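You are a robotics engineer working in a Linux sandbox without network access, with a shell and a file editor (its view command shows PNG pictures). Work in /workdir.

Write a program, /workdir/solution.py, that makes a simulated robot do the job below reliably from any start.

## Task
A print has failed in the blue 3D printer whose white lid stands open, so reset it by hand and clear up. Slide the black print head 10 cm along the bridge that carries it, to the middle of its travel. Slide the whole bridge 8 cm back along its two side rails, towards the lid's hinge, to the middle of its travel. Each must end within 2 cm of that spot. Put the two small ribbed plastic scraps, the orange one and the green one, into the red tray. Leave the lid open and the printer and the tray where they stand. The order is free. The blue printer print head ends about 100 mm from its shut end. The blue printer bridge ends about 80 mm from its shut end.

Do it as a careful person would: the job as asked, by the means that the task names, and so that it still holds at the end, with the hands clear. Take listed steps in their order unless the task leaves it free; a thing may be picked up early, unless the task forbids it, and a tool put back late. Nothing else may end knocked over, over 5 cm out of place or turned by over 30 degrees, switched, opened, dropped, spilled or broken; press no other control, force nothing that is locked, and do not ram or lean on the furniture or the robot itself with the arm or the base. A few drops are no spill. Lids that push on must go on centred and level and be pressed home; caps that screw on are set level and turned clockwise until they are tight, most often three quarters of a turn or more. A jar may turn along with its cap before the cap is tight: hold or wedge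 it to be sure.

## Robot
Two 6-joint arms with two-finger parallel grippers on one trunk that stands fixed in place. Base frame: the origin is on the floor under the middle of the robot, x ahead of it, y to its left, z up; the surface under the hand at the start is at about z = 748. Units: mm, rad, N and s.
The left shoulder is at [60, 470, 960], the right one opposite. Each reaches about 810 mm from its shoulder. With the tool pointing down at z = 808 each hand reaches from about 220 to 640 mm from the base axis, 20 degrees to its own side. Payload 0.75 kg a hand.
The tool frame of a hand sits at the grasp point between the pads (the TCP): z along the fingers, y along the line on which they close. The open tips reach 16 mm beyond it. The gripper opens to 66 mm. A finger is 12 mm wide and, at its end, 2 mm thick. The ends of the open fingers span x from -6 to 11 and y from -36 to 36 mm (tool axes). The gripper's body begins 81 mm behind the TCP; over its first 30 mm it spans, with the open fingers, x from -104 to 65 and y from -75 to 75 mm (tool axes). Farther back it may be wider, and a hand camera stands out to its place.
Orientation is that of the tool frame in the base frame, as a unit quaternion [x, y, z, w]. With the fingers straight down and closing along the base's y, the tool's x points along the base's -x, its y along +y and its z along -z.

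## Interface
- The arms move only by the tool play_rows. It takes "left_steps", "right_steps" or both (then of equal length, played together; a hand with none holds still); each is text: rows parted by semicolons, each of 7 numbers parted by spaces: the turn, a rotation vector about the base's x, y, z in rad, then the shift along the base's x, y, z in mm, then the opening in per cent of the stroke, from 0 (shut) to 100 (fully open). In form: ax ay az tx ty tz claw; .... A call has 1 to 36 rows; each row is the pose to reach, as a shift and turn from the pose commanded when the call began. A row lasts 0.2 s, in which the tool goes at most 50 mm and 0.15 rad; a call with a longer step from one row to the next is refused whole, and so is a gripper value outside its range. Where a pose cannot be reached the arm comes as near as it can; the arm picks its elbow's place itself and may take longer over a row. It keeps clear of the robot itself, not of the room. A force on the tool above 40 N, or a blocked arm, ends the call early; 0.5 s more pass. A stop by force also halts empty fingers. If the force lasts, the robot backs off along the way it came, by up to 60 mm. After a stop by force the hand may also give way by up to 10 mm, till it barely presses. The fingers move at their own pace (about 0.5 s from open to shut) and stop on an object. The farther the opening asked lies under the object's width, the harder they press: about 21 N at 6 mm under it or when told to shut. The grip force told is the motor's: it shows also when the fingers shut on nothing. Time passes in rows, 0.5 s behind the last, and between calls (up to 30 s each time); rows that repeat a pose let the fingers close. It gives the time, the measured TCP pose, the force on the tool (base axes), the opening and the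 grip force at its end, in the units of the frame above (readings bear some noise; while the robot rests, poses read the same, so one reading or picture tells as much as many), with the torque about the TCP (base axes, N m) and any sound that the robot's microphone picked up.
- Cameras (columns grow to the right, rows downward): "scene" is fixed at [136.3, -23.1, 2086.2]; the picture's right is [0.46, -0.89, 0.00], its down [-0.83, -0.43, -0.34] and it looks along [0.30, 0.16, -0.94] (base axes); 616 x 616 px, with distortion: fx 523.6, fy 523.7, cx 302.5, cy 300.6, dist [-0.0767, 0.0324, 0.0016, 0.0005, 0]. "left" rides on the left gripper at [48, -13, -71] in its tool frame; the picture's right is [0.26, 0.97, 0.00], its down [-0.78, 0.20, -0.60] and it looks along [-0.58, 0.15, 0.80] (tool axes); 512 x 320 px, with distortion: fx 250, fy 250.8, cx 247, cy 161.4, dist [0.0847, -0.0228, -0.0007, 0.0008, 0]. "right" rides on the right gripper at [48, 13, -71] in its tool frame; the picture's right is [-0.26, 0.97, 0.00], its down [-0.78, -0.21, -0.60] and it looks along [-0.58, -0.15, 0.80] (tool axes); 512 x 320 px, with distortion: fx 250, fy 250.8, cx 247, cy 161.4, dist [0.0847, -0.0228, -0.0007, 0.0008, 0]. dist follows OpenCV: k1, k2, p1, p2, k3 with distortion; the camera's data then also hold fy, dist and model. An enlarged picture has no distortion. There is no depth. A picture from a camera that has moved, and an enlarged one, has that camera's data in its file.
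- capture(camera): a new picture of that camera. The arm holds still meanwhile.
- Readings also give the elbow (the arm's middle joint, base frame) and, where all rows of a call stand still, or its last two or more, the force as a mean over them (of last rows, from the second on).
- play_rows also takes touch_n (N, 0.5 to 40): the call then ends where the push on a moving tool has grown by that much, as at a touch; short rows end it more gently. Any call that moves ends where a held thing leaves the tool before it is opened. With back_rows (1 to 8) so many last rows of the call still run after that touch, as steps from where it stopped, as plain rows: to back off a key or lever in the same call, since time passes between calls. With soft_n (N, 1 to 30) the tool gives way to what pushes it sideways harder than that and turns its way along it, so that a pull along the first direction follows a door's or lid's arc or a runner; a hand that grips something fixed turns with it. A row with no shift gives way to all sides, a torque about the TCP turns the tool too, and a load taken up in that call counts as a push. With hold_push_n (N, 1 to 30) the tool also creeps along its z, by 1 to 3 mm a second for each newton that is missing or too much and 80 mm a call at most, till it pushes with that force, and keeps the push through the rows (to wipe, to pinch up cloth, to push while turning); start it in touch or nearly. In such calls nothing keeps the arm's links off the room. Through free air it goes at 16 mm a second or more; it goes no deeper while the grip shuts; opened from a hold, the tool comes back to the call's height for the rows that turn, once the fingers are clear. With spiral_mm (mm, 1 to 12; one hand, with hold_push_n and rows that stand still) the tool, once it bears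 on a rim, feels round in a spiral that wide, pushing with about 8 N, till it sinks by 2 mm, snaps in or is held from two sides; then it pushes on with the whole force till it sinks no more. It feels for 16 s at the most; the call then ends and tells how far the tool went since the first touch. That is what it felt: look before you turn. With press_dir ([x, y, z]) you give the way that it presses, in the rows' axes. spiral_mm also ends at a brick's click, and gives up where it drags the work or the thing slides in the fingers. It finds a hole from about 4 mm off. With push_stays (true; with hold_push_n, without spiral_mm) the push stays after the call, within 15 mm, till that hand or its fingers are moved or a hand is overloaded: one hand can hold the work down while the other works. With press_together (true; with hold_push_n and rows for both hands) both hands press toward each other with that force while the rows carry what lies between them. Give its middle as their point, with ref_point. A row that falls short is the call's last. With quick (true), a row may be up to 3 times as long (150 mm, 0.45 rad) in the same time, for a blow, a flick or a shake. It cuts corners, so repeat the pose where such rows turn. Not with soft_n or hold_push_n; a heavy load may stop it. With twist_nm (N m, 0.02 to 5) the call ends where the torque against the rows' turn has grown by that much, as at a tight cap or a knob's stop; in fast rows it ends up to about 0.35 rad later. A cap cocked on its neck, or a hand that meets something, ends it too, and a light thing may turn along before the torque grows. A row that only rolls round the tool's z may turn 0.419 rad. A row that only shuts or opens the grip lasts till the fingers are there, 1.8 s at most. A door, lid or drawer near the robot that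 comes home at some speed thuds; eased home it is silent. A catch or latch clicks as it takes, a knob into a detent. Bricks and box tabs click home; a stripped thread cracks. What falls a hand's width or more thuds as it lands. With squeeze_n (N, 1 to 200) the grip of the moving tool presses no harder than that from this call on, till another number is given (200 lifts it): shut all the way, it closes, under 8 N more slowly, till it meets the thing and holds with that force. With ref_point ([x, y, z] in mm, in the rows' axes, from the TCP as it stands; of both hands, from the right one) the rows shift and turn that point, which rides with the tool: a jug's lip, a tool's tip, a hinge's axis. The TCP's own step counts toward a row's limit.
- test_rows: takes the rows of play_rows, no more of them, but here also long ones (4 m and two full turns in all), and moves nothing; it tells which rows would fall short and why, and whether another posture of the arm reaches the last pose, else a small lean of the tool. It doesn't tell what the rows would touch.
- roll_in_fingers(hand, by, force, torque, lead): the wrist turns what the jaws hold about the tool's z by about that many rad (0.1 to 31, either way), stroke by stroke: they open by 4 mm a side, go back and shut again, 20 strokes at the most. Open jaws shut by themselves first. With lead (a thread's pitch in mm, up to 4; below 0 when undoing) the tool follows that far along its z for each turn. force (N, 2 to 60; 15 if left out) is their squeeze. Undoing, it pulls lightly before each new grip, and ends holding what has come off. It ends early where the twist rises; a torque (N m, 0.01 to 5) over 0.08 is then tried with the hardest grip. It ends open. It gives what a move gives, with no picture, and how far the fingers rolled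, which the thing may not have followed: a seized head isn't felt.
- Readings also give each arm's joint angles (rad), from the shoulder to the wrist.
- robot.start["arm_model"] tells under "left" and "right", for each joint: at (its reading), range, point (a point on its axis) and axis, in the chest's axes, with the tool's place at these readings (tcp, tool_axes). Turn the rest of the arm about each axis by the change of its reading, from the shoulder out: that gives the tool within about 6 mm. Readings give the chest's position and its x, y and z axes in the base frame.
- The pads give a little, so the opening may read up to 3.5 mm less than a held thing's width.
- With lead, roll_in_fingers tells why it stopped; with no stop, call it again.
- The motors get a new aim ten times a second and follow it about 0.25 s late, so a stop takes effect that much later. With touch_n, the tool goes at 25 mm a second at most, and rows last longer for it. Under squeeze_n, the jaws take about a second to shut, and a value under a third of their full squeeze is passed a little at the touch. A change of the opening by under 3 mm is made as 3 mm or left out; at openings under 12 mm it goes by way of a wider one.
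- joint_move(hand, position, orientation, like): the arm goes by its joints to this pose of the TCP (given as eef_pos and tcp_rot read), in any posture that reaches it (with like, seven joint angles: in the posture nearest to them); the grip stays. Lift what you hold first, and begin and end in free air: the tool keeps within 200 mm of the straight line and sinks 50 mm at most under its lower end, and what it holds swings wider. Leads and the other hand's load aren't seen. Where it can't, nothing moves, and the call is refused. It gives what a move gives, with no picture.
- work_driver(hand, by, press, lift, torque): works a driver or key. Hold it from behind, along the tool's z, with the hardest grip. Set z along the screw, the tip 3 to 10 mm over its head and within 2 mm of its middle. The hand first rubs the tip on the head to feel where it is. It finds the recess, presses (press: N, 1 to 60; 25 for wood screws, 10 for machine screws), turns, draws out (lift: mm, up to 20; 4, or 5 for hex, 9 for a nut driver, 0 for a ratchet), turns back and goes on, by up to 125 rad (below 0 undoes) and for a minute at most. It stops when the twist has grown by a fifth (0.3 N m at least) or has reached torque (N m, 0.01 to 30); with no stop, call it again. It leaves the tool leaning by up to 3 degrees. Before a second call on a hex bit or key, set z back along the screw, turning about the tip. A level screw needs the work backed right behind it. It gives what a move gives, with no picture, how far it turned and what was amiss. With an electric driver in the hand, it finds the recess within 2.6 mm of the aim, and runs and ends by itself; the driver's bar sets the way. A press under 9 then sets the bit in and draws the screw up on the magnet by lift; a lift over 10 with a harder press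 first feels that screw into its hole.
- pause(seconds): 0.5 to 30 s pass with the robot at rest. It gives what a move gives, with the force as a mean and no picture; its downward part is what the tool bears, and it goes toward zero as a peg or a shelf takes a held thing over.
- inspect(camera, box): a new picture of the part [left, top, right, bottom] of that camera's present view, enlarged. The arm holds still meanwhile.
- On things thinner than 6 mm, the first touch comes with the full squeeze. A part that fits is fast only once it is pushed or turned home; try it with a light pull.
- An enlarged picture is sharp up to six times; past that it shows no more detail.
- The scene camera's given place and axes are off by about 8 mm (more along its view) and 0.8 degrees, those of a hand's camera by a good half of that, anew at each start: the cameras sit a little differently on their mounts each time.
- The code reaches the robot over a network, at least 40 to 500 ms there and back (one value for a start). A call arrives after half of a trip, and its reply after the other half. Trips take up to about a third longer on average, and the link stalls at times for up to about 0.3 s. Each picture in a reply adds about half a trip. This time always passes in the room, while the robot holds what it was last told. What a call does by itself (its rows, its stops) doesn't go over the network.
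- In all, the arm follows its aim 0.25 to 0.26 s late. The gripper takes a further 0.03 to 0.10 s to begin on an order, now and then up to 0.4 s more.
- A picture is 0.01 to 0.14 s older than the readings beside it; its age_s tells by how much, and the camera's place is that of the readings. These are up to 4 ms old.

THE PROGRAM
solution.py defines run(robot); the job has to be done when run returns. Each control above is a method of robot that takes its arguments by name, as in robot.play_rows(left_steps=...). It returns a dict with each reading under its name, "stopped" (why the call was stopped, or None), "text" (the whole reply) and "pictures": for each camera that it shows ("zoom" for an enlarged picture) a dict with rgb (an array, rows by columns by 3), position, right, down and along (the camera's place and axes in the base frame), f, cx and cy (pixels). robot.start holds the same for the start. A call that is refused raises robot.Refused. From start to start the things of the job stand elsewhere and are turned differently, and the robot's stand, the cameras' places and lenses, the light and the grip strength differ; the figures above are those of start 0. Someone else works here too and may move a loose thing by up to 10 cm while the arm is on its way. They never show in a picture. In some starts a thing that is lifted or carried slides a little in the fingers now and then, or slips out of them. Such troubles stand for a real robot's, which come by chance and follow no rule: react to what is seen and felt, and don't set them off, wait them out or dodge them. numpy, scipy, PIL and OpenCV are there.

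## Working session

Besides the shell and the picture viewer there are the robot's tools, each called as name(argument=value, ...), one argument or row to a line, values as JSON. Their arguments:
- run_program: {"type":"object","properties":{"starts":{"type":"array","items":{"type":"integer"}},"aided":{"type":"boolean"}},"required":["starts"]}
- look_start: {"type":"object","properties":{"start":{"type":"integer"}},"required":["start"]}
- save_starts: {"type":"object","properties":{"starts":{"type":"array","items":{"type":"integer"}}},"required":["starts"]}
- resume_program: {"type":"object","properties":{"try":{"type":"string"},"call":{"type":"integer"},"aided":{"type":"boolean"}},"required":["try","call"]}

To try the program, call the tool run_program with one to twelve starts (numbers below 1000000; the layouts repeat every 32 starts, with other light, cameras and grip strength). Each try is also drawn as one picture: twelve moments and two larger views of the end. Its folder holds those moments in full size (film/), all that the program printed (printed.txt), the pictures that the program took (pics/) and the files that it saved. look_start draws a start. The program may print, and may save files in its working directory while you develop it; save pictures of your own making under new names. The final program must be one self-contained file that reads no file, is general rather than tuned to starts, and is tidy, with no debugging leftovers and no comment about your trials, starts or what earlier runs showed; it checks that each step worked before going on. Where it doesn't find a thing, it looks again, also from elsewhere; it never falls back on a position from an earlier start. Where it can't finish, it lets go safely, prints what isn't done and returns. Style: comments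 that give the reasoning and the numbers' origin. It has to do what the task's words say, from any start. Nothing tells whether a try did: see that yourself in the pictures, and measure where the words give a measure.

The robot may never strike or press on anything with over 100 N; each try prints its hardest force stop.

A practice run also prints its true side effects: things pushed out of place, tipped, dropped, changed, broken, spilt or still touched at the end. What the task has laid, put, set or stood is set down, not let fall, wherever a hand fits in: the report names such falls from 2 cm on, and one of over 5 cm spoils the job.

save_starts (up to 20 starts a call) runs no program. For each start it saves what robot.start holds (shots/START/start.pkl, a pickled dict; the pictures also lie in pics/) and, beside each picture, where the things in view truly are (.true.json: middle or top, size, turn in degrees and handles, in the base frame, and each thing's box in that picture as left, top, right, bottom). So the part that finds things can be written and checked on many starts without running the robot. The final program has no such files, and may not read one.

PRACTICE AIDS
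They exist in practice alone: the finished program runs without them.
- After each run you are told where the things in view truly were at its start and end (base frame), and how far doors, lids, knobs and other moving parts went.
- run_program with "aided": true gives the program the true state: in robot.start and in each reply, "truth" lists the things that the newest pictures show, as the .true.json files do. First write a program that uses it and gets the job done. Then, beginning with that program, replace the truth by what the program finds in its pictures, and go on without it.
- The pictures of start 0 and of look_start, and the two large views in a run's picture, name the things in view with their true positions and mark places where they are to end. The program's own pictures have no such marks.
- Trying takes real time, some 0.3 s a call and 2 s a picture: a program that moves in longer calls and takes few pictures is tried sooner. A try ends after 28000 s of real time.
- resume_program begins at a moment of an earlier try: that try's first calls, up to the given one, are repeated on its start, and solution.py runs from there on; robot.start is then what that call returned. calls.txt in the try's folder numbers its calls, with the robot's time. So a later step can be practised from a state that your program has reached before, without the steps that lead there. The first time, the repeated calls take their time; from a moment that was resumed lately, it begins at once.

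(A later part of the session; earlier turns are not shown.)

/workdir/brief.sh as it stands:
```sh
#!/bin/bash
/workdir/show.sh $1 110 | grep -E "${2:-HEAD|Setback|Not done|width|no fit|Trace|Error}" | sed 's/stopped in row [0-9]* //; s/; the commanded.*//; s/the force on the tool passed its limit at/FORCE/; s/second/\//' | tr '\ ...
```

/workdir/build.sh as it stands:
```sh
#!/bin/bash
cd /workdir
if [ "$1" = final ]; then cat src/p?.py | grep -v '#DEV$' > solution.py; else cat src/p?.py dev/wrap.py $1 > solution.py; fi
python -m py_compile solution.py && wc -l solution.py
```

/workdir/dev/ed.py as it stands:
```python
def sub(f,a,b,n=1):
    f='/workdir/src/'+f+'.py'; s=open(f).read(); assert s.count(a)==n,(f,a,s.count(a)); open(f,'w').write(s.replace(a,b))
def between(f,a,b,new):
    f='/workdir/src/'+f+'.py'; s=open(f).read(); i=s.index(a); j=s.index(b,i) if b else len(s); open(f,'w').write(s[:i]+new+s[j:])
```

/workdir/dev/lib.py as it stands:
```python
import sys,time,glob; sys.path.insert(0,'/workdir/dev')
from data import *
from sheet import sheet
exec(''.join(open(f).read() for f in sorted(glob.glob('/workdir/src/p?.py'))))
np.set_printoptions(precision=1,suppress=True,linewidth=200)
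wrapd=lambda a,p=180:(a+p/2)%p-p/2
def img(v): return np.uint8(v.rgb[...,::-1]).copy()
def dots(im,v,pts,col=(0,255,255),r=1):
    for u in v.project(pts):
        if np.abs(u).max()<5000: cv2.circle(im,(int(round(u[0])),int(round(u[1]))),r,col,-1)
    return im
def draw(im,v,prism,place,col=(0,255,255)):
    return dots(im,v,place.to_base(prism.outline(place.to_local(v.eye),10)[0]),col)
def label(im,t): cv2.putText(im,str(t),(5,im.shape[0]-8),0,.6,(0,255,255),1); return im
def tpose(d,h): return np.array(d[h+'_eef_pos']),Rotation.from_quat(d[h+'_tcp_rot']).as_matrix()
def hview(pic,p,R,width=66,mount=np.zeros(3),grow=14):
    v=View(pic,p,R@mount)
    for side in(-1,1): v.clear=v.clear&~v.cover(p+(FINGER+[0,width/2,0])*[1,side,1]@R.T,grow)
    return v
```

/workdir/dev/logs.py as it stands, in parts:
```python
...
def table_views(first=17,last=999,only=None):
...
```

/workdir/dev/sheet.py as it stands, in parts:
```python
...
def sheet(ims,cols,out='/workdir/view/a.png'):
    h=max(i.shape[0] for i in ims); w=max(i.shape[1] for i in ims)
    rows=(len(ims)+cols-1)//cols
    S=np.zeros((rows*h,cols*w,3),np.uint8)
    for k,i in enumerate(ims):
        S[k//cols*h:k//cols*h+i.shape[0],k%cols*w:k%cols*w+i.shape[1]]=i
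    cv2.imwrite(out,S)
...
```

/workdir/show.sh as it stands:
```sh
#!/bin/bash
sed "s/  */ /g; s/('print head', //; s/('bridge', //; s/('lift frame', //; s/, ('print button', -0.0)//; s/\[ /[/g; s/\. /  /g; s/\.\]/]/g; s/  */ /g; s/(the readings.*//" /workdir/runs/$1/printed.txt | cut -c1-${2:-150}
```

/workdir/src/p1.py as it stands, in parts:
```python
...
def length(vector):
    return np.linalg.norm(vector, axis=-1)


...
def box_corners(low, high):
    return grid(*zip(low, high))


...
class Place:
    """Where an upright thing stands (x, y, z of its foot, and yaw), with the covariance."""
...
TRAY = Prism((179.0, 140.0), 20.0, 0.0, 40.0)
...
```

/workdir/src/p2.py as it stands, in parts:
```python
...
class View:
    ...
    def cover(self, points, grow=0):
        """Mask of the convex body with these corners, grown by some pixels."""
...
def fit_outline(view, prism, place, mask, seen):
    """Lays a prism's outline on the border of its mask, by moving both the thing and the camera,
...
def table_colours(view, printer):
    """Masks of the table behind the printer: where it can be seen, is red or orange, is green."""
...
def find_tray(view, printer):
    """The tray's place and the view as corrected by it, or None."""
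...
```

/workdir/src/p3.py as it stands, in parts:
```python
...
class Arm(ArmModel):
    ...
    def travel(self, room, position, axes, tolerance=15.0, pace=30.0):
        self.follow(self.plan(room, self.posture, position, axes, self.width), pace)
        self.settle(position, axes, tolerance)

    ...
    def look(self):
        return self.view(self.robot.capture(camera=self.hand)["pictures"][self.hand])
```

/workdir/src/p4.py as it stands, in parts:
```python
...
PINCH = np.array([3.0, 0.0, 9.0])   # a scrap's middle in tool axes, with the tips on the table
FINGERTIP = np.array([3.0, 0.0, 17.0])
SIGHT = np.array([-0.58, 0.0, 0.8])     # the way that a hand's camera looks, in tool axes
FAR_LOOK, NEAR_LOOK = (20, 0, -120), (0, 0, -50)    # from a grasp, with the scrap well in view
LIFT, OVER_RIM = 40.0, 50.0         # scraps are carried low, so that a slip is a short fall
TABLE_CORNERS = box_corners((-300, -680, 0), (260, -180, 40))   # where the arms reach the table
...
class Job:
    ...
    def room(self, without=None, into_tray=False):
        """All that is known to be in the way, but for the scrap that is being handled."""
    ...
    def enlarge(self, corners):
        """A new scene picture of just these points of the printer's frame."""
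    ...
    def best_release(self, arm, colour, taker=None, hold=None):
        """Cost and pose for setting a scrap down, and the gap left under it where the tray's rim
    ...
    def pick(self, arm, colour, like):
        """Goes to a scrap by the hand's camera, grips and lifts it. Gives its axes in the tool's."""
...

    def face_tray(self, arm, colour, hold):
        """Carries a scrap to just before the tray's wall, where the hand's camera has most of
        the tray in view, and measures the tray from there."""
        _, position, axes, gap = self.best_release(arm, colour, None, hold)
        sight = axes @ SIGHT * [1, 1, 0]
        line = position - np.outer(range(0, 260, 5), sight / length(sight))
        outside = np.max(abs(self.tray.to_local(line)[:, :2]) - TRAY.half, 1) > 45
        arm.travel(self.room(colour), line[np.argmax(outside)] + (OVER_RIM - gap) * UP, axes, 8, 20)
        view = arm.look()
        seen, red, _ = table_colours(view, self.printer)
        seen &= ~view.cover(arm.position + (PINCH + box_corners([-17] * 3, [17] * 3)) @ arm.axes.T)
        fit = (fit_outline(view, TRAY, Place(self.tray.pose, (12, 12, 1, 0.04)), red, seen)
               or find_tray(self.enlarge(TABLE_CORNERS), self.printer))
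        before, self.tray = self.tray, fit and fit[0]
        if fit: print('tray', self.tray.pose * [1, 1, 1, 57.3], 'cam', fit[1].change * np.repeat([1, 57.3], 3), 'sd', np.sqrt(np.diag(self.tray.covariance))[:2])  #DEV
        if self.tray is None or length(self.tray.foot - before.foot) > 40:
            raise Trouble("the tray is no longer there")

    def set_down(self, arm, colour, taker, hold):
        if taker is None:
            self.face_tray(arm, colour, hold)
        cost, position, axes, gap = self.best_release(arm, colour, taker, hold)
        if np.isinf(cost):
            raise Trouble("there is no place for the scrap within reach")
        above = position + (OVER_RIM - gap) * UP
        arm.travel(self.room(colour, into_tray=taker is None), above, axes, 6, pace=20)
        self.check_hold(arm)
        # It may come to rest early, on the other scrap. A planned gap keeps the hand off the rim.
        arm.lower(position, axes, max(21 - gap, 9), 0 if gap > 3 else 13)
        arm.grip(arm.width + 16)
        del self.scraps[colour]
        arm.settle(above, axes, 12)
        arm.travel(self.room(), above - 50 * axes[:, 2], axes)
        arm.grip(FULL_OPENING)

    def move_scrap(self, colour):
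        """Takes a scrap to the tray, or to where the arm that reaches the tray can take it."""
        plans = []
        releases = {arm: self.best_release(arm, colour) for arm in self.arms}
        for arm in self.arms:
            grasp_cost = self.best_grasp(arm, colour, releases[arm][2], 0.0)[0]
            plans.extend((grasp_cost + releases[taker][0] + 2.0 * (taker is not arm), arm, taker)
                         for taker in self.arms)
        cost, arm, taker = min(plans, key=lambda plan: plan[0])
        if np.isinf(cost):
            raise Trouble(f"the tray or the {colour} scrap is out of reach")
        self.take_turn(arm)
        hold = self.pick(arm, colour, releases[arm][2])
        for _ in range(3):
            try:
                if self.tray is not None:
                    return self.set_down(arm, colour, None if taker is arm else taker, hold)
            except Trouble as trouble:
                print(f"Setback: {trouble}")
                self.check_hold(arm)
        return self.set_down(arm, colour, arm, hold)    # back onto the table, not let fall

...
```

```bash
cd /workdir && for d in 018_start244 017_start256 018_start264; do ./show.sh $d 150 | awk '/face_tray/{f=1} /park/{f=0} f||/^tray|Setback/' | grep -v -E "lower|settle" | sed 's/ way.* F / F /'; echo; done; cd dev; python - <<'EOF'
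from logs import *
ims=[]
for e in table_views(17,18,['18_start244','256','264','287']):
    if 'face_tray' not in e['by'] or e['cam']=='scene': continue
    v,P,T=e['view'],e['P'],e['T']; seen,red,_=table_colours(v,P)
    seen &= ~v.cover(e['p'] + (PINCH + box_corners([-17] * 3, [17] * 3)) @ e['R'].T)
    fit=fit_outline(v, TRAY, Place(T.pose, (12, 12, 1, 0.04)), red, seen)
    im=np.uint8(255*(img(v)/255)**.7); im[~seen]//=2; draw(im,v,TRAY,T,(255,0,0))
    if fit: draw(im,fit[1],TRAY,fit[0])
    ims.append(label(im[:240],f"{e['d']} {e['k']}"))
sheet(ims,3)
EOF
```

```text
tray [553.8 -17.8 753 -6.4]
 #71 r face_tray to [441 -125 831] err [2.5 4.5 11.6] F [12 11 -5] w 19.6 bend 1.65
 #73 pic13 right 
 #74 pic14 scene 
tray [554.1 -18.1 753 -6.3] cam [-0.4 -0.3 4 0 -0.1 -0 ] sd [12.9 13.1]
release right cost 0.50 [-13.8 7.8 0 1.4 33.4 -0.4] bend 0.83 [18 192 221 10 73 12 38 119]
 #75 r set_down to [539 -11 831] err [-3.4 -4.3 -6.3] F [-19 -18 2] w 19.6 bend 0.85
 #89 r set_down to [520 -30 873] err [2.1 2.1 4.1] F [19 19 -2] w 35.3 bend 0.98
tray [554.3 -17.4 753 -6.3]
tray [554.3 -17 753 -6.4]
 #107 r face_tray to [426 -122 829] err [4.6 4.5 6.4] F [11 11 -6] w 29.1 bend 1.69
 #109 pic19 right 
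tray [563.4 -17.2 753 -5.7] cam [-1.6 0 -1.8 -0.2 1.5 -0.1] sd [8 10.6]
release right cost 0.98 [-14.5 15.4 1.2 0.9 34.3 10.3] bend 0.75 [16 195 226 11 73 11 24 24]
 #110 r set_down to [549 -3 830] err [-3.2 -2.7 -3.5] F [-21 -20 2] w 29.1 bend 0.77
 #123 r set_down to [529 -22 871] err [1.1 2.4 3.7] F [19 18 -4] w 45.1 bend 0.92
tray [556.4 -15.1 753 -6.8]
tray [555.8 -15.3 753.2 -6.7]

tray [550.9 -65.3 749 103.6]
 #78 r face_tray to [447 -127 824] err [2.2 -1.1 3.9] F [11 13 -6] w 21.8 bend 1.53
 #79 pic15 right 
tray [566.8 -60 749 102.4] cam [-2.8 -0.9 1.2 -2.3 -2.4 3.5] sd [5.4 6.4]
release right cost 0.34 [-23.4 4.9 0 -18.6 27.7 0.7] bend 0.87 [17 237 277 13 60 62 12 76]
 #80 r set_down to [566 -84 824] err [-1.2 -1.9 0.4] F [-19 -16 1] w 21.8 bend 0.88
 #96 r set_down to [544 -92 868] err [3.2 1.2 3.8] F [19 16 -4] w 38.0 bend 0.97
tray [552.2 -64.6 749 103.8]
tray [552.1 -64.5 749 103.8]
 #114 r face_tray to [445 -119 824] err [4.2 4.7 7 ] F [3 2 4] w 22.1 bend 1.61
 #116 pic20 right 
tray [558.8 -60.4 749 102.6] cam [-1.2 -0.7 -1 -3.1 -0.3 2.6] sd [6 5.9]
release right cost 0.55 [38.4 -4.7 0 -5.5 33.4 3.9] bend 0.81 [17 198 232 51 13 47 11 17]
 #117 r set_down to [553 -23 825] err [-3.4 -3.3 -3.6] F [-18 -19 3] w 22.1 bend 0.84
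 #133 r set_down to [531 -40 866] err [-0.4 1.2 3.5] F [17 17 -5] w 38.2 bend 0.99
tray [554.3 -62.3 748.9 103.6]

tray [674.4 126.9 758 163.5]
Setback: the scrap is not in the fingers
tray [674.4 126.7 758.1 163.5]
 #89 l face_tray to [533 135 837] err [-4.1 -0.3 -2.1] F [0 -2 4] w 31.9 bend 1.11
 #90 pic16 left [104.6), 79.9), 1.5)]
tray [664.4 116.5 758.2 162.8] cam [1.7 1.8 -1.6 0.7 -0 3.8] sd [5.5 6 ]
release left cost 2.83 [38.5 -20.4 7.9 50.5 46.2 18.7] bend 0.62 [23 28 41 106 9 16 10 109]
 #91 l set_down to [630 145 837] err [0 0.6 -1.3] F [-19 17 3] w 31.9 bend 0.63
 #102 l set_down to [596 132 872] err [4.7 -2.4 5.4] F [20 -18 -5] w 47.9 bend 0.74
tray [674.4 126.8 758.1 163.5]
tray [674.4 126.8 758.1 163.5]
 #124 l face_tray to [521 90 830] err [-3 -0.9 2.5] F [10 -15 -8] w 30.5 bend 1.13
 #125 pic22 left [104.6), 79.9), 1.5)]
tray [663.9 113.5 758 163.3] cam [1.8 2.3 0.8 -0.1 0.5 2.8] sd [4.7 6 ]
release left cost 2.96 [37.8 11.4 15.6 41.4 37.9 0.6] bend 0.60 [29 27 36 106 8 42 8 22]
 #126 l set_down to [621 113 831] err [0.5 1.9 5.1] F [-19 17 2] w 30.5 bend 0.60
 #134 l set_down to [591 108 871] err [2 -3.1 4 ] F [20 -17 -4] w 46.5 bend 0.74
tray [675.4 127 758.1 163.5]
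tray [675.2 126.8 758.1 163.4]
```

View /workdir/view/a.png

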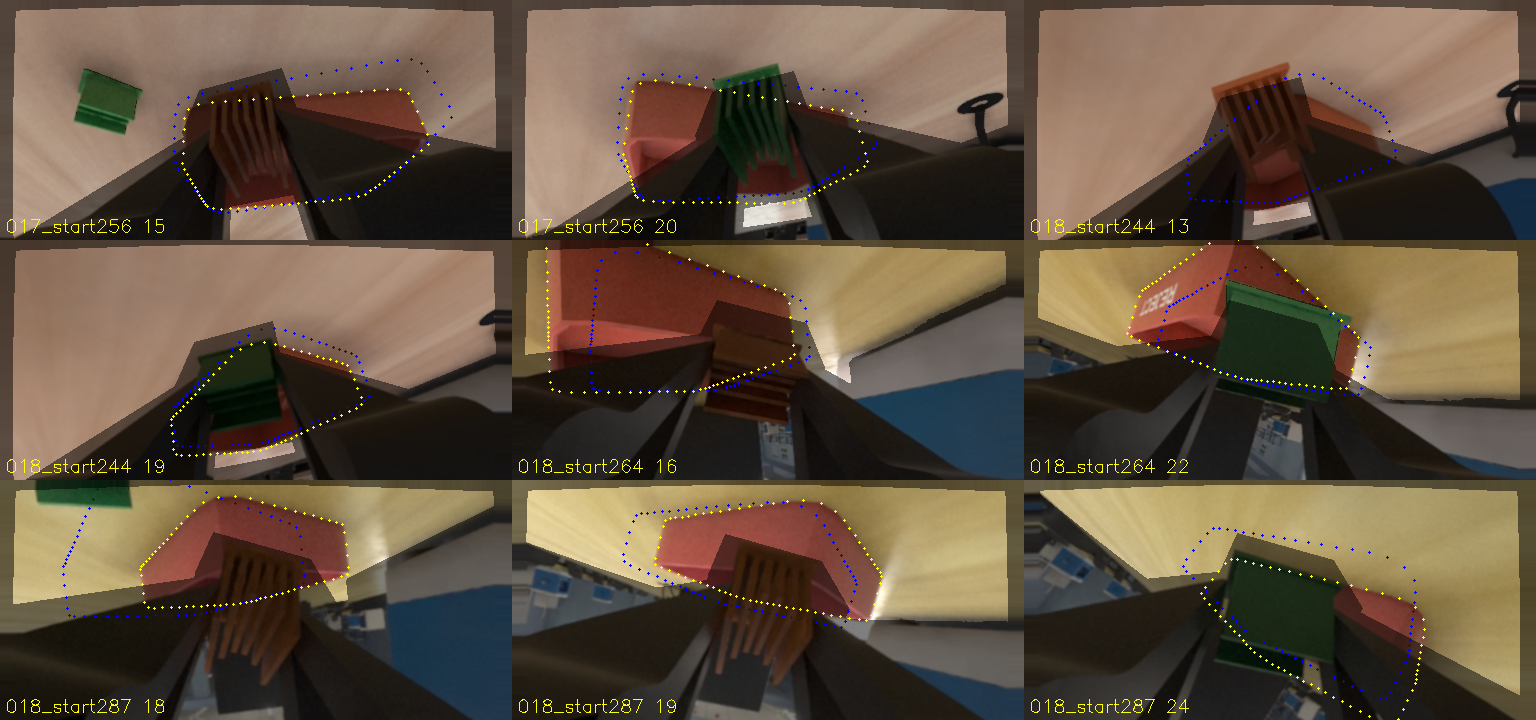

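```bash
cd /workdir && cp -r src dev/src_018 && cd dev && python - <<'EOF'
from ed import *
between('p4','    def face_tray','        cost, position, axes, gap = self.best_release(arm, colour, taker, hold)','''    def measure_tray(self, arm, position, axes):
        """Looks at the tray from just behind a pose of release, where the arm's readings are off
        in the same way. The hand has to be empty, as a scrap in it would hide most of the tray."""
        for back in TRAY_LOOKS:
            arm.travel(self.room(), position + axes @ back, axes, 20)
            view = arm.look()
            seen, red, _ = table_colours(view, self.printer)
            fit = fit_outline(view, TRAY, Place(self.tray.pose, (15, 15, 1, 0.04)), red, seen)
            if fit is not None:
                self.tray = fit[0]
                print('tray', self.tray.pose * [1, 1, 1, 57.3], 'cam', fit[1].change * np.repeat([1, 57.3], 3), 'sd', np.sqrt(np.diag(self.tray.covariance))[:2])  #DEV
                return

    def set_down(self, arm, colour, taker, hold):
        fit = find_tray(self.enlarge(TABLE_CORNERS), self.printer)
        if fit is not None and length(fit[0].foot - self.tray.foot) > 45:   # it has been moved
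            self.tray = fit[0]
            print('Setback: tray moved')  #DEV
''')
sub('p4','''        hold = self.pick(arm, colour, releases[arm][2])
        for _ in range(3):
            try:
                if self.tray is not None:
                    return self.set_down(arm, colour, None if taker is arm else taker, hold)
''','''        if taker is arm:
            self.measure_tray(arm, *releases[arm][1:3])
        hold = self.pick(arm, colour, releases[arm][2])
        for _ in range(3):
            try:
                return self.set_down(arm, colour, None if taker is arm else taker, hold)
''')
between('p4','SIGHT = np.array','FAR_LOOK, NEAR_LOOK','')
sub('p4','LIFT, OVER_RIM = 40.0, 50.0','TRAY_LOOKS = (30, 0, -90), (40, 0, -160)    # from a release, with the tray well in view\nLIFT, OVER_RIM = 47.0, 50.0')
sub('p4','0 if gap > 3 else 13)','13 if gap < 3 else max(gap - 12, 0))')
EOF
cd ..; ./build.sh
```

```text
1295 solution.py
```

run_program(
  starts=[287,319,296,317,314,299,288,308],
  aided=true,
)

```text
start 287: the program ran to its end; ended at 235 s after 137 calls; force stops 0; side effects: support scrap was let fall 2 cm into its place; picture: runs/019_start287/film.png
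truly, at the start (base frame, mm): blue printer print head middle [673.0, 580.0, 1074.0], slid to 0.0 (shut 0.0, open 200.0); blue printer bridge middle [545.0, 564.0, 1080.0], slid to 160.0 (shut 0.0, open 165.0); support scrap middle [377.0, 198.0, 756.0], turned 33.0 degrees; reject tray middle [649.0, 103.0, 768.0], turned 148.0 degrees; support scrap middle [486.0, 48.0, 756.0], turned -106.0 degrees; blue printer power switch middle [398.0, 628.0, 856.0], turned to -12.0 degrees (shut -12.0, open 12.0)
truly, at the end (base frame, mm): blue printer print head middle [585.0, 489.0, 1073.0], slid to 96.3 (shut 0.0, open 200.0); blue printer bridge middle [552.0, 482.0, 1078.0], slid to 77.2 (shut 0.0, open 165.0); support scrap middle [599.0, 77.0, 760.0], turned 21.0 degrees; reject tray middle [651.0, 93.0, 768.0], turned 151.0 degrees; support scrap middle [604.0, 117.0, 769.0], turned -93.0 degrees; filament spool middle [389.0, 463.0, 894.0], turned -85.0 degrees
truly, parts that move: blue printer print head slides from 0 (shut) to 200 (open) mm: 0 at the start, 0 to 96.3 on the way, 96.3 at the end; blue printer bridge slides from 0 (shut) to 165 (open) mm: 160 at the start, 72.7 to 160 on the way, 77.2 at the end; blue printer power switch turns from -12 (shut) to 12 (open) degrees: -12 at the start, -12 to -12 on the way, -12 at the end; blue printer lid turns from 0 (shut) to 100 (open) degrees: 100 at the start, 100 to 100 on the way, 100 at the end; blue printer lift frame slides from 0 (shut) to 144 (open) mm: 0.4 at the start, 0.4 to 1.7 on the way, 1.7 at the end; blue printer door turns from 0 (shut) to 110 (open) degrees: 0 at the start, 0 to 0 on the way, 0 at the end

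start 319: the program ran to its end; ended at 178 s after 136 calls; force stops 0; side effects: support scrap was let fall 3 cm into its place; picture: runs/019_start319/film.png
truly, at the start (base frame, mm): blue printer print head middle [673.0, 580.0, 1074.0], slid to 0.0 (shut 0.0, open 200.0); blue printer bridge middle [545.0, 564.0, 1080.0], slid to 160.0 (shut 0.0, open 165.0); support scrap middle [377.0, 198.0, 756.0], turned 33.0 degrees; reject tray middle [649.0, 103.0, 768.0], turned 148.0 degrees; support scrap middle [486.0, 48.0, 756.0], turned -106.0 degrees
truly, at the end (base frame, mm): blue printer print head middle [585.0, 490.0, 1073.0], slid to 95.8 (shut 0.0, open 200.0); blue printer bridge middle [552.0, 482.0, 1079.0], slid to 77.5 (shut 0.0, open 165.0); support scrap middle [605.0, 80.0, 760.0], turned -6.0 degrees; reject tray middle [650.0, 99.0, 768.0], turned 148.0 degrees; support scrap middle [624.0, 130.0, 760.0], turned -72.0 degrees; filament spool middle [389.0, 463.0, 894.0], turned -85.0 degrees
truly, parts that move: blue printer print head slides from 0 (shut) to 200 (open) mm: 0 at the start, 0 to 95.8 on the way, 95.8 at the end; blue printer bridge slides from 0 (shut) to 165 (open) mm: 160 at the start, 72.6 to 160 on the way, 77.5 at the end; blue printer lid turns from 0 (shut) to 100 (open) degrees: 100 at the start, 100 to 100 on the way, 100 at the end; blue printer lift frame slides from 0 (shut) to 144 (open) mm: 0.4 at the start, 0.4 to 1.5 on the way, 1.5 at the end; blue printer door turns from 0 (shut) to 110 (open) degrees: 0 at the start, 0 to 0 on the way, 0 at the end

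start 296: the program ran to its end; ended at 171 s after 123 calls; force stops 0; side effects: none; picture: runs/019_start296/film.png
truly, at the start (base frame, mm): blue printer print head middle [664.0, 615.0, 1082.0], slid to 0.0 (shut 0.0, open 200.0); blue printer bridge middle [536.0, 597.0, 1088.0], slid to 160.0 (shut 0.0, open 165.0); support scrap middle [408.0, 147.0, 764.0], turned 129.0 degrees; reject tray middle [669.0, 126.0, 777.0], turned -16.0 degrees; support scrap middle [503.0, -45.0, 764.0], turned -102.0 degrees; blue printer door middle [505.0, 670.0, 992.0], turned to 0.0 degrees (shut 0.0, open 110.0); blue printer power switch middle [388.0, 660.0, 864.0], turned to -12.0 degrees (shut -12.0, open 12.0); filament spool middle [382.0, 494.0, 903.0], turned -48.0 degrees
truly, at the end (base frame, mm): blue printer print head middle [568.0, 530.0, 1081.0], slid to 104.2 (shut 0.0, open 200.0); blue printer bridge middle [544.0, 523.0, 1087.0], slid to 85.0 (shut 0.0, open 165.0); support scrap middle [669.0, 169.0, 772.0], turned 39.0 degrees; reject tray middle [669.0, 126.0, 777.0], turned -16.0 degrees; support scrap middle [604.0, 117.0, 768.0], turned -53.0 degrees; filament spool middle [382.0, 494.0, 903.0], turned -84.0 degrees
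truly, parts that move: blue printer print head slides from 0 (shut) to 200 (open) mm: 0 at the start, 0 to 104.2 on the way, 104.2 at the end; blue printer bridge slides from 0 (shut) to 165 (open) mm: 160 at the start, 83.8 to 161 on the way, 85 at the end; blue printer door turns from 0 (shut) to 110 (open) degrees: 0 at the start, 0 to 0 on the way, 0 at the end; blue printer power switch turns from -12 (shut) to 12 (open) degrees: -12 at the start, -12 to -12 on the way, -12 at the end; blue printer lift frame slides from 0 (shut) to 144 (open) mm: 0.4 at the start, 0.4 to 1.8 on the way, 1.8 at the end; blue printer lid turns from 0 (shut) to 100 (open) degrees: 100 at the start, 100 to 100 on the way, 100 at the end

start 317: the program ran to its end; ended at 248 s after 160 calls; force stops 0; side effects: none; picture: runs/019_start317/film.png
truly, at the start (base frame, mm): blue printer print head middle [679.0, 558.0, 1075.0], slid to 0.0 (shut 0.0, open 200.0); blue printer bridge middle [551.0, 543.0, 1081.0], slid to 160.0 (shut 0.0, open 165.0); support scrap middle [457.0, 29.0, 756.0], turned 67.0 degrees; reject tray middle [650.0, 116.0, 769.0], turned -86.0 degrees; support scrap middle [537.0, -113.0, 756.0], turned 34.0 degrees
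truly, at the end (base frame, mm): blue printer print head middle [592.0, 473.0, 1074.0], slid to 93.9 (shut 0.0, open 200.0); blue printer bridge middle [557.0, 465.0, 1080.0], slid to 82.5 (shut 0.0, open 165.0); support scrap middle [621.0, 74.0, 760.0], turned 92.0 degrees; reject tray middle [648.0, 111.0, 769.0], turned -86.0 degrees; support scrap middle [616.0, 128.0, 760.0], turned 171.0 degrees; filament spool middle [394.0, 442.0, 895.0], turned -85.0 degrees
truly, parts that move: blue printer print head slides from 0 (shut) to 200 (open) mm: 0 at the start, 0 to 93.9 on the way, 93.9 at the end; blue printer bridge slides from 0 (shut) to 165 (open) mm: 160 at the start, 74.9 to 160 on the way, 82.5 at the end; blue printer lid turns from 0 (shut) to 100 (open) degrees: 100 at the start, 100 to 100 on the way, 100 at the end; blue printer lift frame slides from 0 (shut) to 144 (open) mm: 0.4 at the start, 0.4 to 1.6 on the way, 1.6 at the end; blue printer door turns from 0 (shut) to 110 (open) degrees: 0 at the start, 0 to 0 on the way, 0 at the end

start 314: the program ran to its end; ended at 176 s after 128 calls; force stops 0; side effects: none; picture: runs/019_start314/film.png
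truly, at the start (base frame, mm): blue printer print head middle [678.0, 683.0, 1073.0], slid to 0.0 (shut 0.0, open 200.0); blue printer bridge middle [551.0, 665.0, 1078.0], slid to 160.0 (shut 0.0, open 165.0); support scrap middle [422.0, 123.0, 755.0], turned 156.0 degrees; reject tray middle [669.0, 202.0, 767.0], turned -74.0 degrees; support scrap middle [493.0, 10.0, 755.0], turned -107.0 degrees; blue printer lid middle [576.0, 370.0, 1265.0], turned to 100.0 degrees (shut 0.0, open 100.0)
truly, at the end (base frame, mm): blue printer print head middle [591.0, 588.0, 1071.0], slid to 97.2 (shut 0.0, open 200.0); blue printer bridge middle [560.0, 580.0, 1077.0], slid to 74.8 (shut 0.0, open 165.0); support scrap middle [639.0, 163.0, 759.0], turned -161.0 degrees; reject tray middle [671.0, 201.0, 767.0], turned -74.0 degrees; support scrap middle [677.0, 183.0, 759.0], turned -69.0 degrees
truly, parts that move: blue printer print head slides from 0 (shut) to 200 (open) mm: 0 at the start, 0 to 97.2 on the way, 97.2 at the end; blue printer bridge slides from 0 (shut) to 165 (open) mm: 160 at the start, 73.2 to 160 on the way, 74.8 at the end; blue printer lid turns from 0 (shut) to 100 (open) degrees: 100 at the start, 100 to 100 on the way, 100 at the end; blue printer lift frame slides from 0 (shut) to 144 (open) mm: 0.4 at the start, 0.4 to 1.5 on the way, 1.5 at the end; blue printer door turns from 0 (shut) to 110 (open) degrees: 0 at the start, 0 to 0 on the way, 0 at the end

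start 299: the program ran to its end; ended at 212 s after 154 calls; force stops 0; side effects: none; picture: runs/019_start299/film.png
truly, at the start (base frame, mm): blue printer print head middle [726.0, 653.0, 1068.0], slid to 0.0 (shut 0.0, open 200.0); blue printer bridge middle [597.0, 638.0, 1073.0], slid to 160.0 (shut 0.0, open 165.0); support scrap middle [526.0, 122.0, 750.0], turned -4.0 degrees; reject tray middle [729.0, 235.0, 762.0], turned -4.0 degrees; support scrap middle [596.0, 163.0, 750.0], turned -78.0 degrees; blue printer lid middle [615.0, 343.0, 1260.0], turned to 100.0 degrees (shut 0.0, open 100.0); filament spool middle [441.0, 538.0, 888.0], turned -86.0 degrees
truly, at the end (base frame, mm): blue printer print head middle [633.0, 567.0, 1067.0], slid to 99.4 (shut 0.0, open 200.0); blue printer bridge middle [604.0, 560.0, 1072.0], slid to 81.6 (shut 0.0, open 165.0); support scrap middle [699.0, 242.0, 754.0], turned -10.0 degrees; reject tray middle [725.0, 236.0, 762.0], turned -4.0 degrees; support scrap middle [706.0, 250.0, 769.0], turned -100.0 degrees
truly, parts that move: blue printer print head slides from 0 (shut) to 200 (open) mm: 0 at the start, 0 to 99.4 on the way, 99.4 at the end; blue printer bridge slides from 0 (shut) to 165 (open) mm: 160 at the start, 81.5 to 162.2 on the way, 81.6 at the end; blue printer lid turns from 0 (shut) to 100 (open) degrees: 100 at the start, 100 to 100 on the way, 100 at the end; blue printer door turns from 0 (shut) to 110 (open) degrees: 0 at the start, 0 to 0 on the way, 0 at the end; blue printer lift frame slides from 0 (shut) to 144 (open) mm: 0.4 at the start, 0.4 to 1.5 on the way, 1.5 at the end

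start 288: the program ran to its end; ended at 182 s after 132 calls; force stops 0; side effects: none; picture: runs/019_start288/film.png
truly, at the start (base frame, mm): blue printer print head middle [673.0, 471.0, 1074.0], slid to 0.0 (shut 0.0, open 200.0); blue printer bridge middle [544.0, 465.0, 1080.0], slid to 160.0 (shut 0.0, open 165.0); support scrap middle [344.0, -41.0, 756.0], turned 154.0 degrees; reject tray middle [566.0, -50.0, 768.0], turned 104.0 degrees; support scrap middle [509.0, -195.0, 756.0], turned -116.0 degrees; blue printer door middle [520.0, 540.0, 983.0], turned to 0.0 degrees (shut 0.0, open 110.0)
truly, at the end (base frame, mm): blue printer print head middle [574.0, 393.0, 1073.0], slid to 100.1 (shut 0.0, open 200.0); blue printer bridge middle [545.0, 388.0, 1078.0], slid to 82.7 (shut 0.0, open 165.0); support scrap middle [556.0, -86.0, 760.0], turned -159.0 degrees; reject tray middle [568.0, -47.0, 768.0], turned 104.0 degrees; support scrap middle [550.0, -17.0, 760.0], turned -154.0 degrees; filament spool middle [381.0, 376.0, 894.0], turned -89.0 degrees
truly, parts that move: blue printer print head slides from 0 (shut) to 200 (open) mm: 0 at the start, 0 to 100.1 on the way, 100.1 at the end; blue printer bridge slides from 0 (shut) to 165 (open) mm: 160 at the start, 81.4 to 160 on the way, 82.7 at the end; blue printer door turns from 0 (shut) to 110 (open) degrees: 0 at the start, 0 to 0 on the way, 0 at the end; blue printer lid turns from 0 (shut) to 100 (open) degrees: 98.6 at the start, 98.6 to 98.6 on the way, 98.6 at the end; blue printer lift frame slides from 0 (shut) to 144 (open) mm: 0.5 at the start, 0.5 to 1.7 on the way, 1.7 at the end

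start 308: the program ran to its end; ended at 350 s after 205 calls; force stops 0; side effects: none; picture: runs/019_start308/film.png
truly, at the start (base frame, mm): blue printer print head middle [668.0, 468.0, 1082.0], slid to 0.0 (shut 0.0, open 200.0); blue printer bridge middle [539.0, 471.0, 1087.0], slid to 160.0 (shut 0.0, open 165.0); support scrap middle [450.0, 130.0, 764.0], turned 7.0 degrees; reject tray middle [568.0, -15.0, 776.0], turned -6.0 degrees; support scrap middle [348.0, -13.0, 764.0], turned 165.0 degrees; filament spool middle [370.0, 393.0, 902.0], turned -93.0 degrees; blue printer lift frame middle [568.0, 316.0, 1085.0], slid to 0.4 (shut 0.0, open 144.0); blue printer lid middle [516.0, 176.0, 1274.0], turned to 100.0 degrees (shut 0.0, open 100.0); blue printer door middle [519.0, 547.0, 991.0], turned to 0.0 degrees (shut 0.0, open 110.0); build plate middle [574.0, 398.0, 906.0], turned 177.0 degrees; blue printer middle [528.0, 384.0, 936.0], turned 177.0 degrees
truly, at the end (base frame, mm): blue printer print head middle [574.0, 398.0, 1080.0], slid to 89.6 (shut 0.0, open 200.0); blue printer bridge middle [534.0, 395.0, 1086.0], slid to 84.0 (shut 0.0, open 165.0); support scrap middle [503.0, -9.0, 775.0], turned -67.0 degrees; reject tray middle [554.0, -10.0, 776.0], turned -8.0 degrees; support scrap middle [586.0, -24.0, 768.0], turned -117.0 degrees; filament spool middle [370.0, 393.0, 902.0], turned -93.0 degrees
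truly, parts that move: blue printer print head slides from 0 (shut) to 200 (open) mm: 0 at the start, 0 to 89.8 on the way, 89.6 at the end; blue printer bridge slides from 0 (shut) to 165 (open) mm: 160 at the start, 72.7 to 160 on the way, 84 at the end; blue printer lift frame slides from 0 (shut) to 144 (open) mm: 0.4 at the start, 0.4 to 1.7 on the way, 1.7 at the end; blue printer lid turns from 0 (shut) to 100 (open) degrees: 100 at the start, 100 to 100 on the way, 100 at the end; blue printer door turns from 0 (shut) to 110 (open) degrees: 0 at the start, 0 to 0 on the way, 0 at the end
```

```bash
cd /workdir && for d in runs/019_*; do d=${d#runs/}; echo -n "$d: "; ./brief.sh $d "Setback|Not done|Nothing|no fit|Trace|Error"; done; cd dev; python t_rel.py 19; cat > t_tray.py <<'EOF'
from logs import *
ims=[]
for e in table_views(int(sys.argv[1])):
    if 'measure_tray' not in e['by'] or e['cam']=='scene': continue
    v,P,T=e['view'],e['P'],e['T']; seen,red,_=table_colours(v,P)
    fit=fit_outline(v, TRAY, Place(T.pose, (15, 15, 1, 0.04)), red, seen)
    im=np.uint8(255*(img(v)/255)**.7); im[~seen]//=2; draw(im,v,TRAY,T,(255,0,0))
    if fit: draw(im,fit[1],TRAY,fit[0])
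    ims.append(label(im[:200,60:460],f"{e['d']} {e['k']}"))
sheet(ims[:24],4)
EOF
python t_tray.py 19
```

```text
019_start287: 
019_start288: 
019_start296: 
019_start299: Setback: the scrap is not in the fingers;
019_start308: Setback: the scrap is not in the fingers;Setback: the scrap is not in the fingers;Setback: the scrap is not in the fingers;Setback: the orange scrap is out of this hand's reach;Setback: the orange scrap is out of this hand's reach;Setback: the orange scrap is out of this hand's reach;Setback: the orange scrap is out of this hand's reach;
019_start314: Setback: tray moved;
019_start317: 
019_start319: 
019_start287 scene [-22  -7] l gap 27 tilt 55 err [-2 -2] l gap 33 tilt 57 err [  1 -16]
019_start288 scene [  1 -11] r gap 0 tilt 21 err [-1 -5] r gap 0 tilt 29 err [ 5 -2]
019_start296 scene [0 5] l gap 8 tilt 47 err [30  4] l gap 14 tilt 35 err [-26  -4]
019_start299 scene [ -5 -15] l gap 3 tilt 44 err [-6 -2] l gap 12 tilt 47 err [-10   6]
019_start308 scene [ 5 -9] l gap 11 tilt 43 err [ 0 -5] r gap 0 tilt 31 err [16  0]
019_start314 scene [-10   0] l gap 7 tilt 34 err [-11   3] l gap 6 tilt 46 err [-3  0]
019_start317 scene [-8  4] l gap 21 tilt 51 err [ 1 -2] l gap 23 tilt 53 err [4 2]
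019_start319 scene [  9 -25] l gap 32 tilt 57 err [  2 -27] l gap 26 tilt 54 err [  8 -10]
[ 0.4 -3.9 14.1 44.1] [12.3  8.3 11.1 10.6]
```

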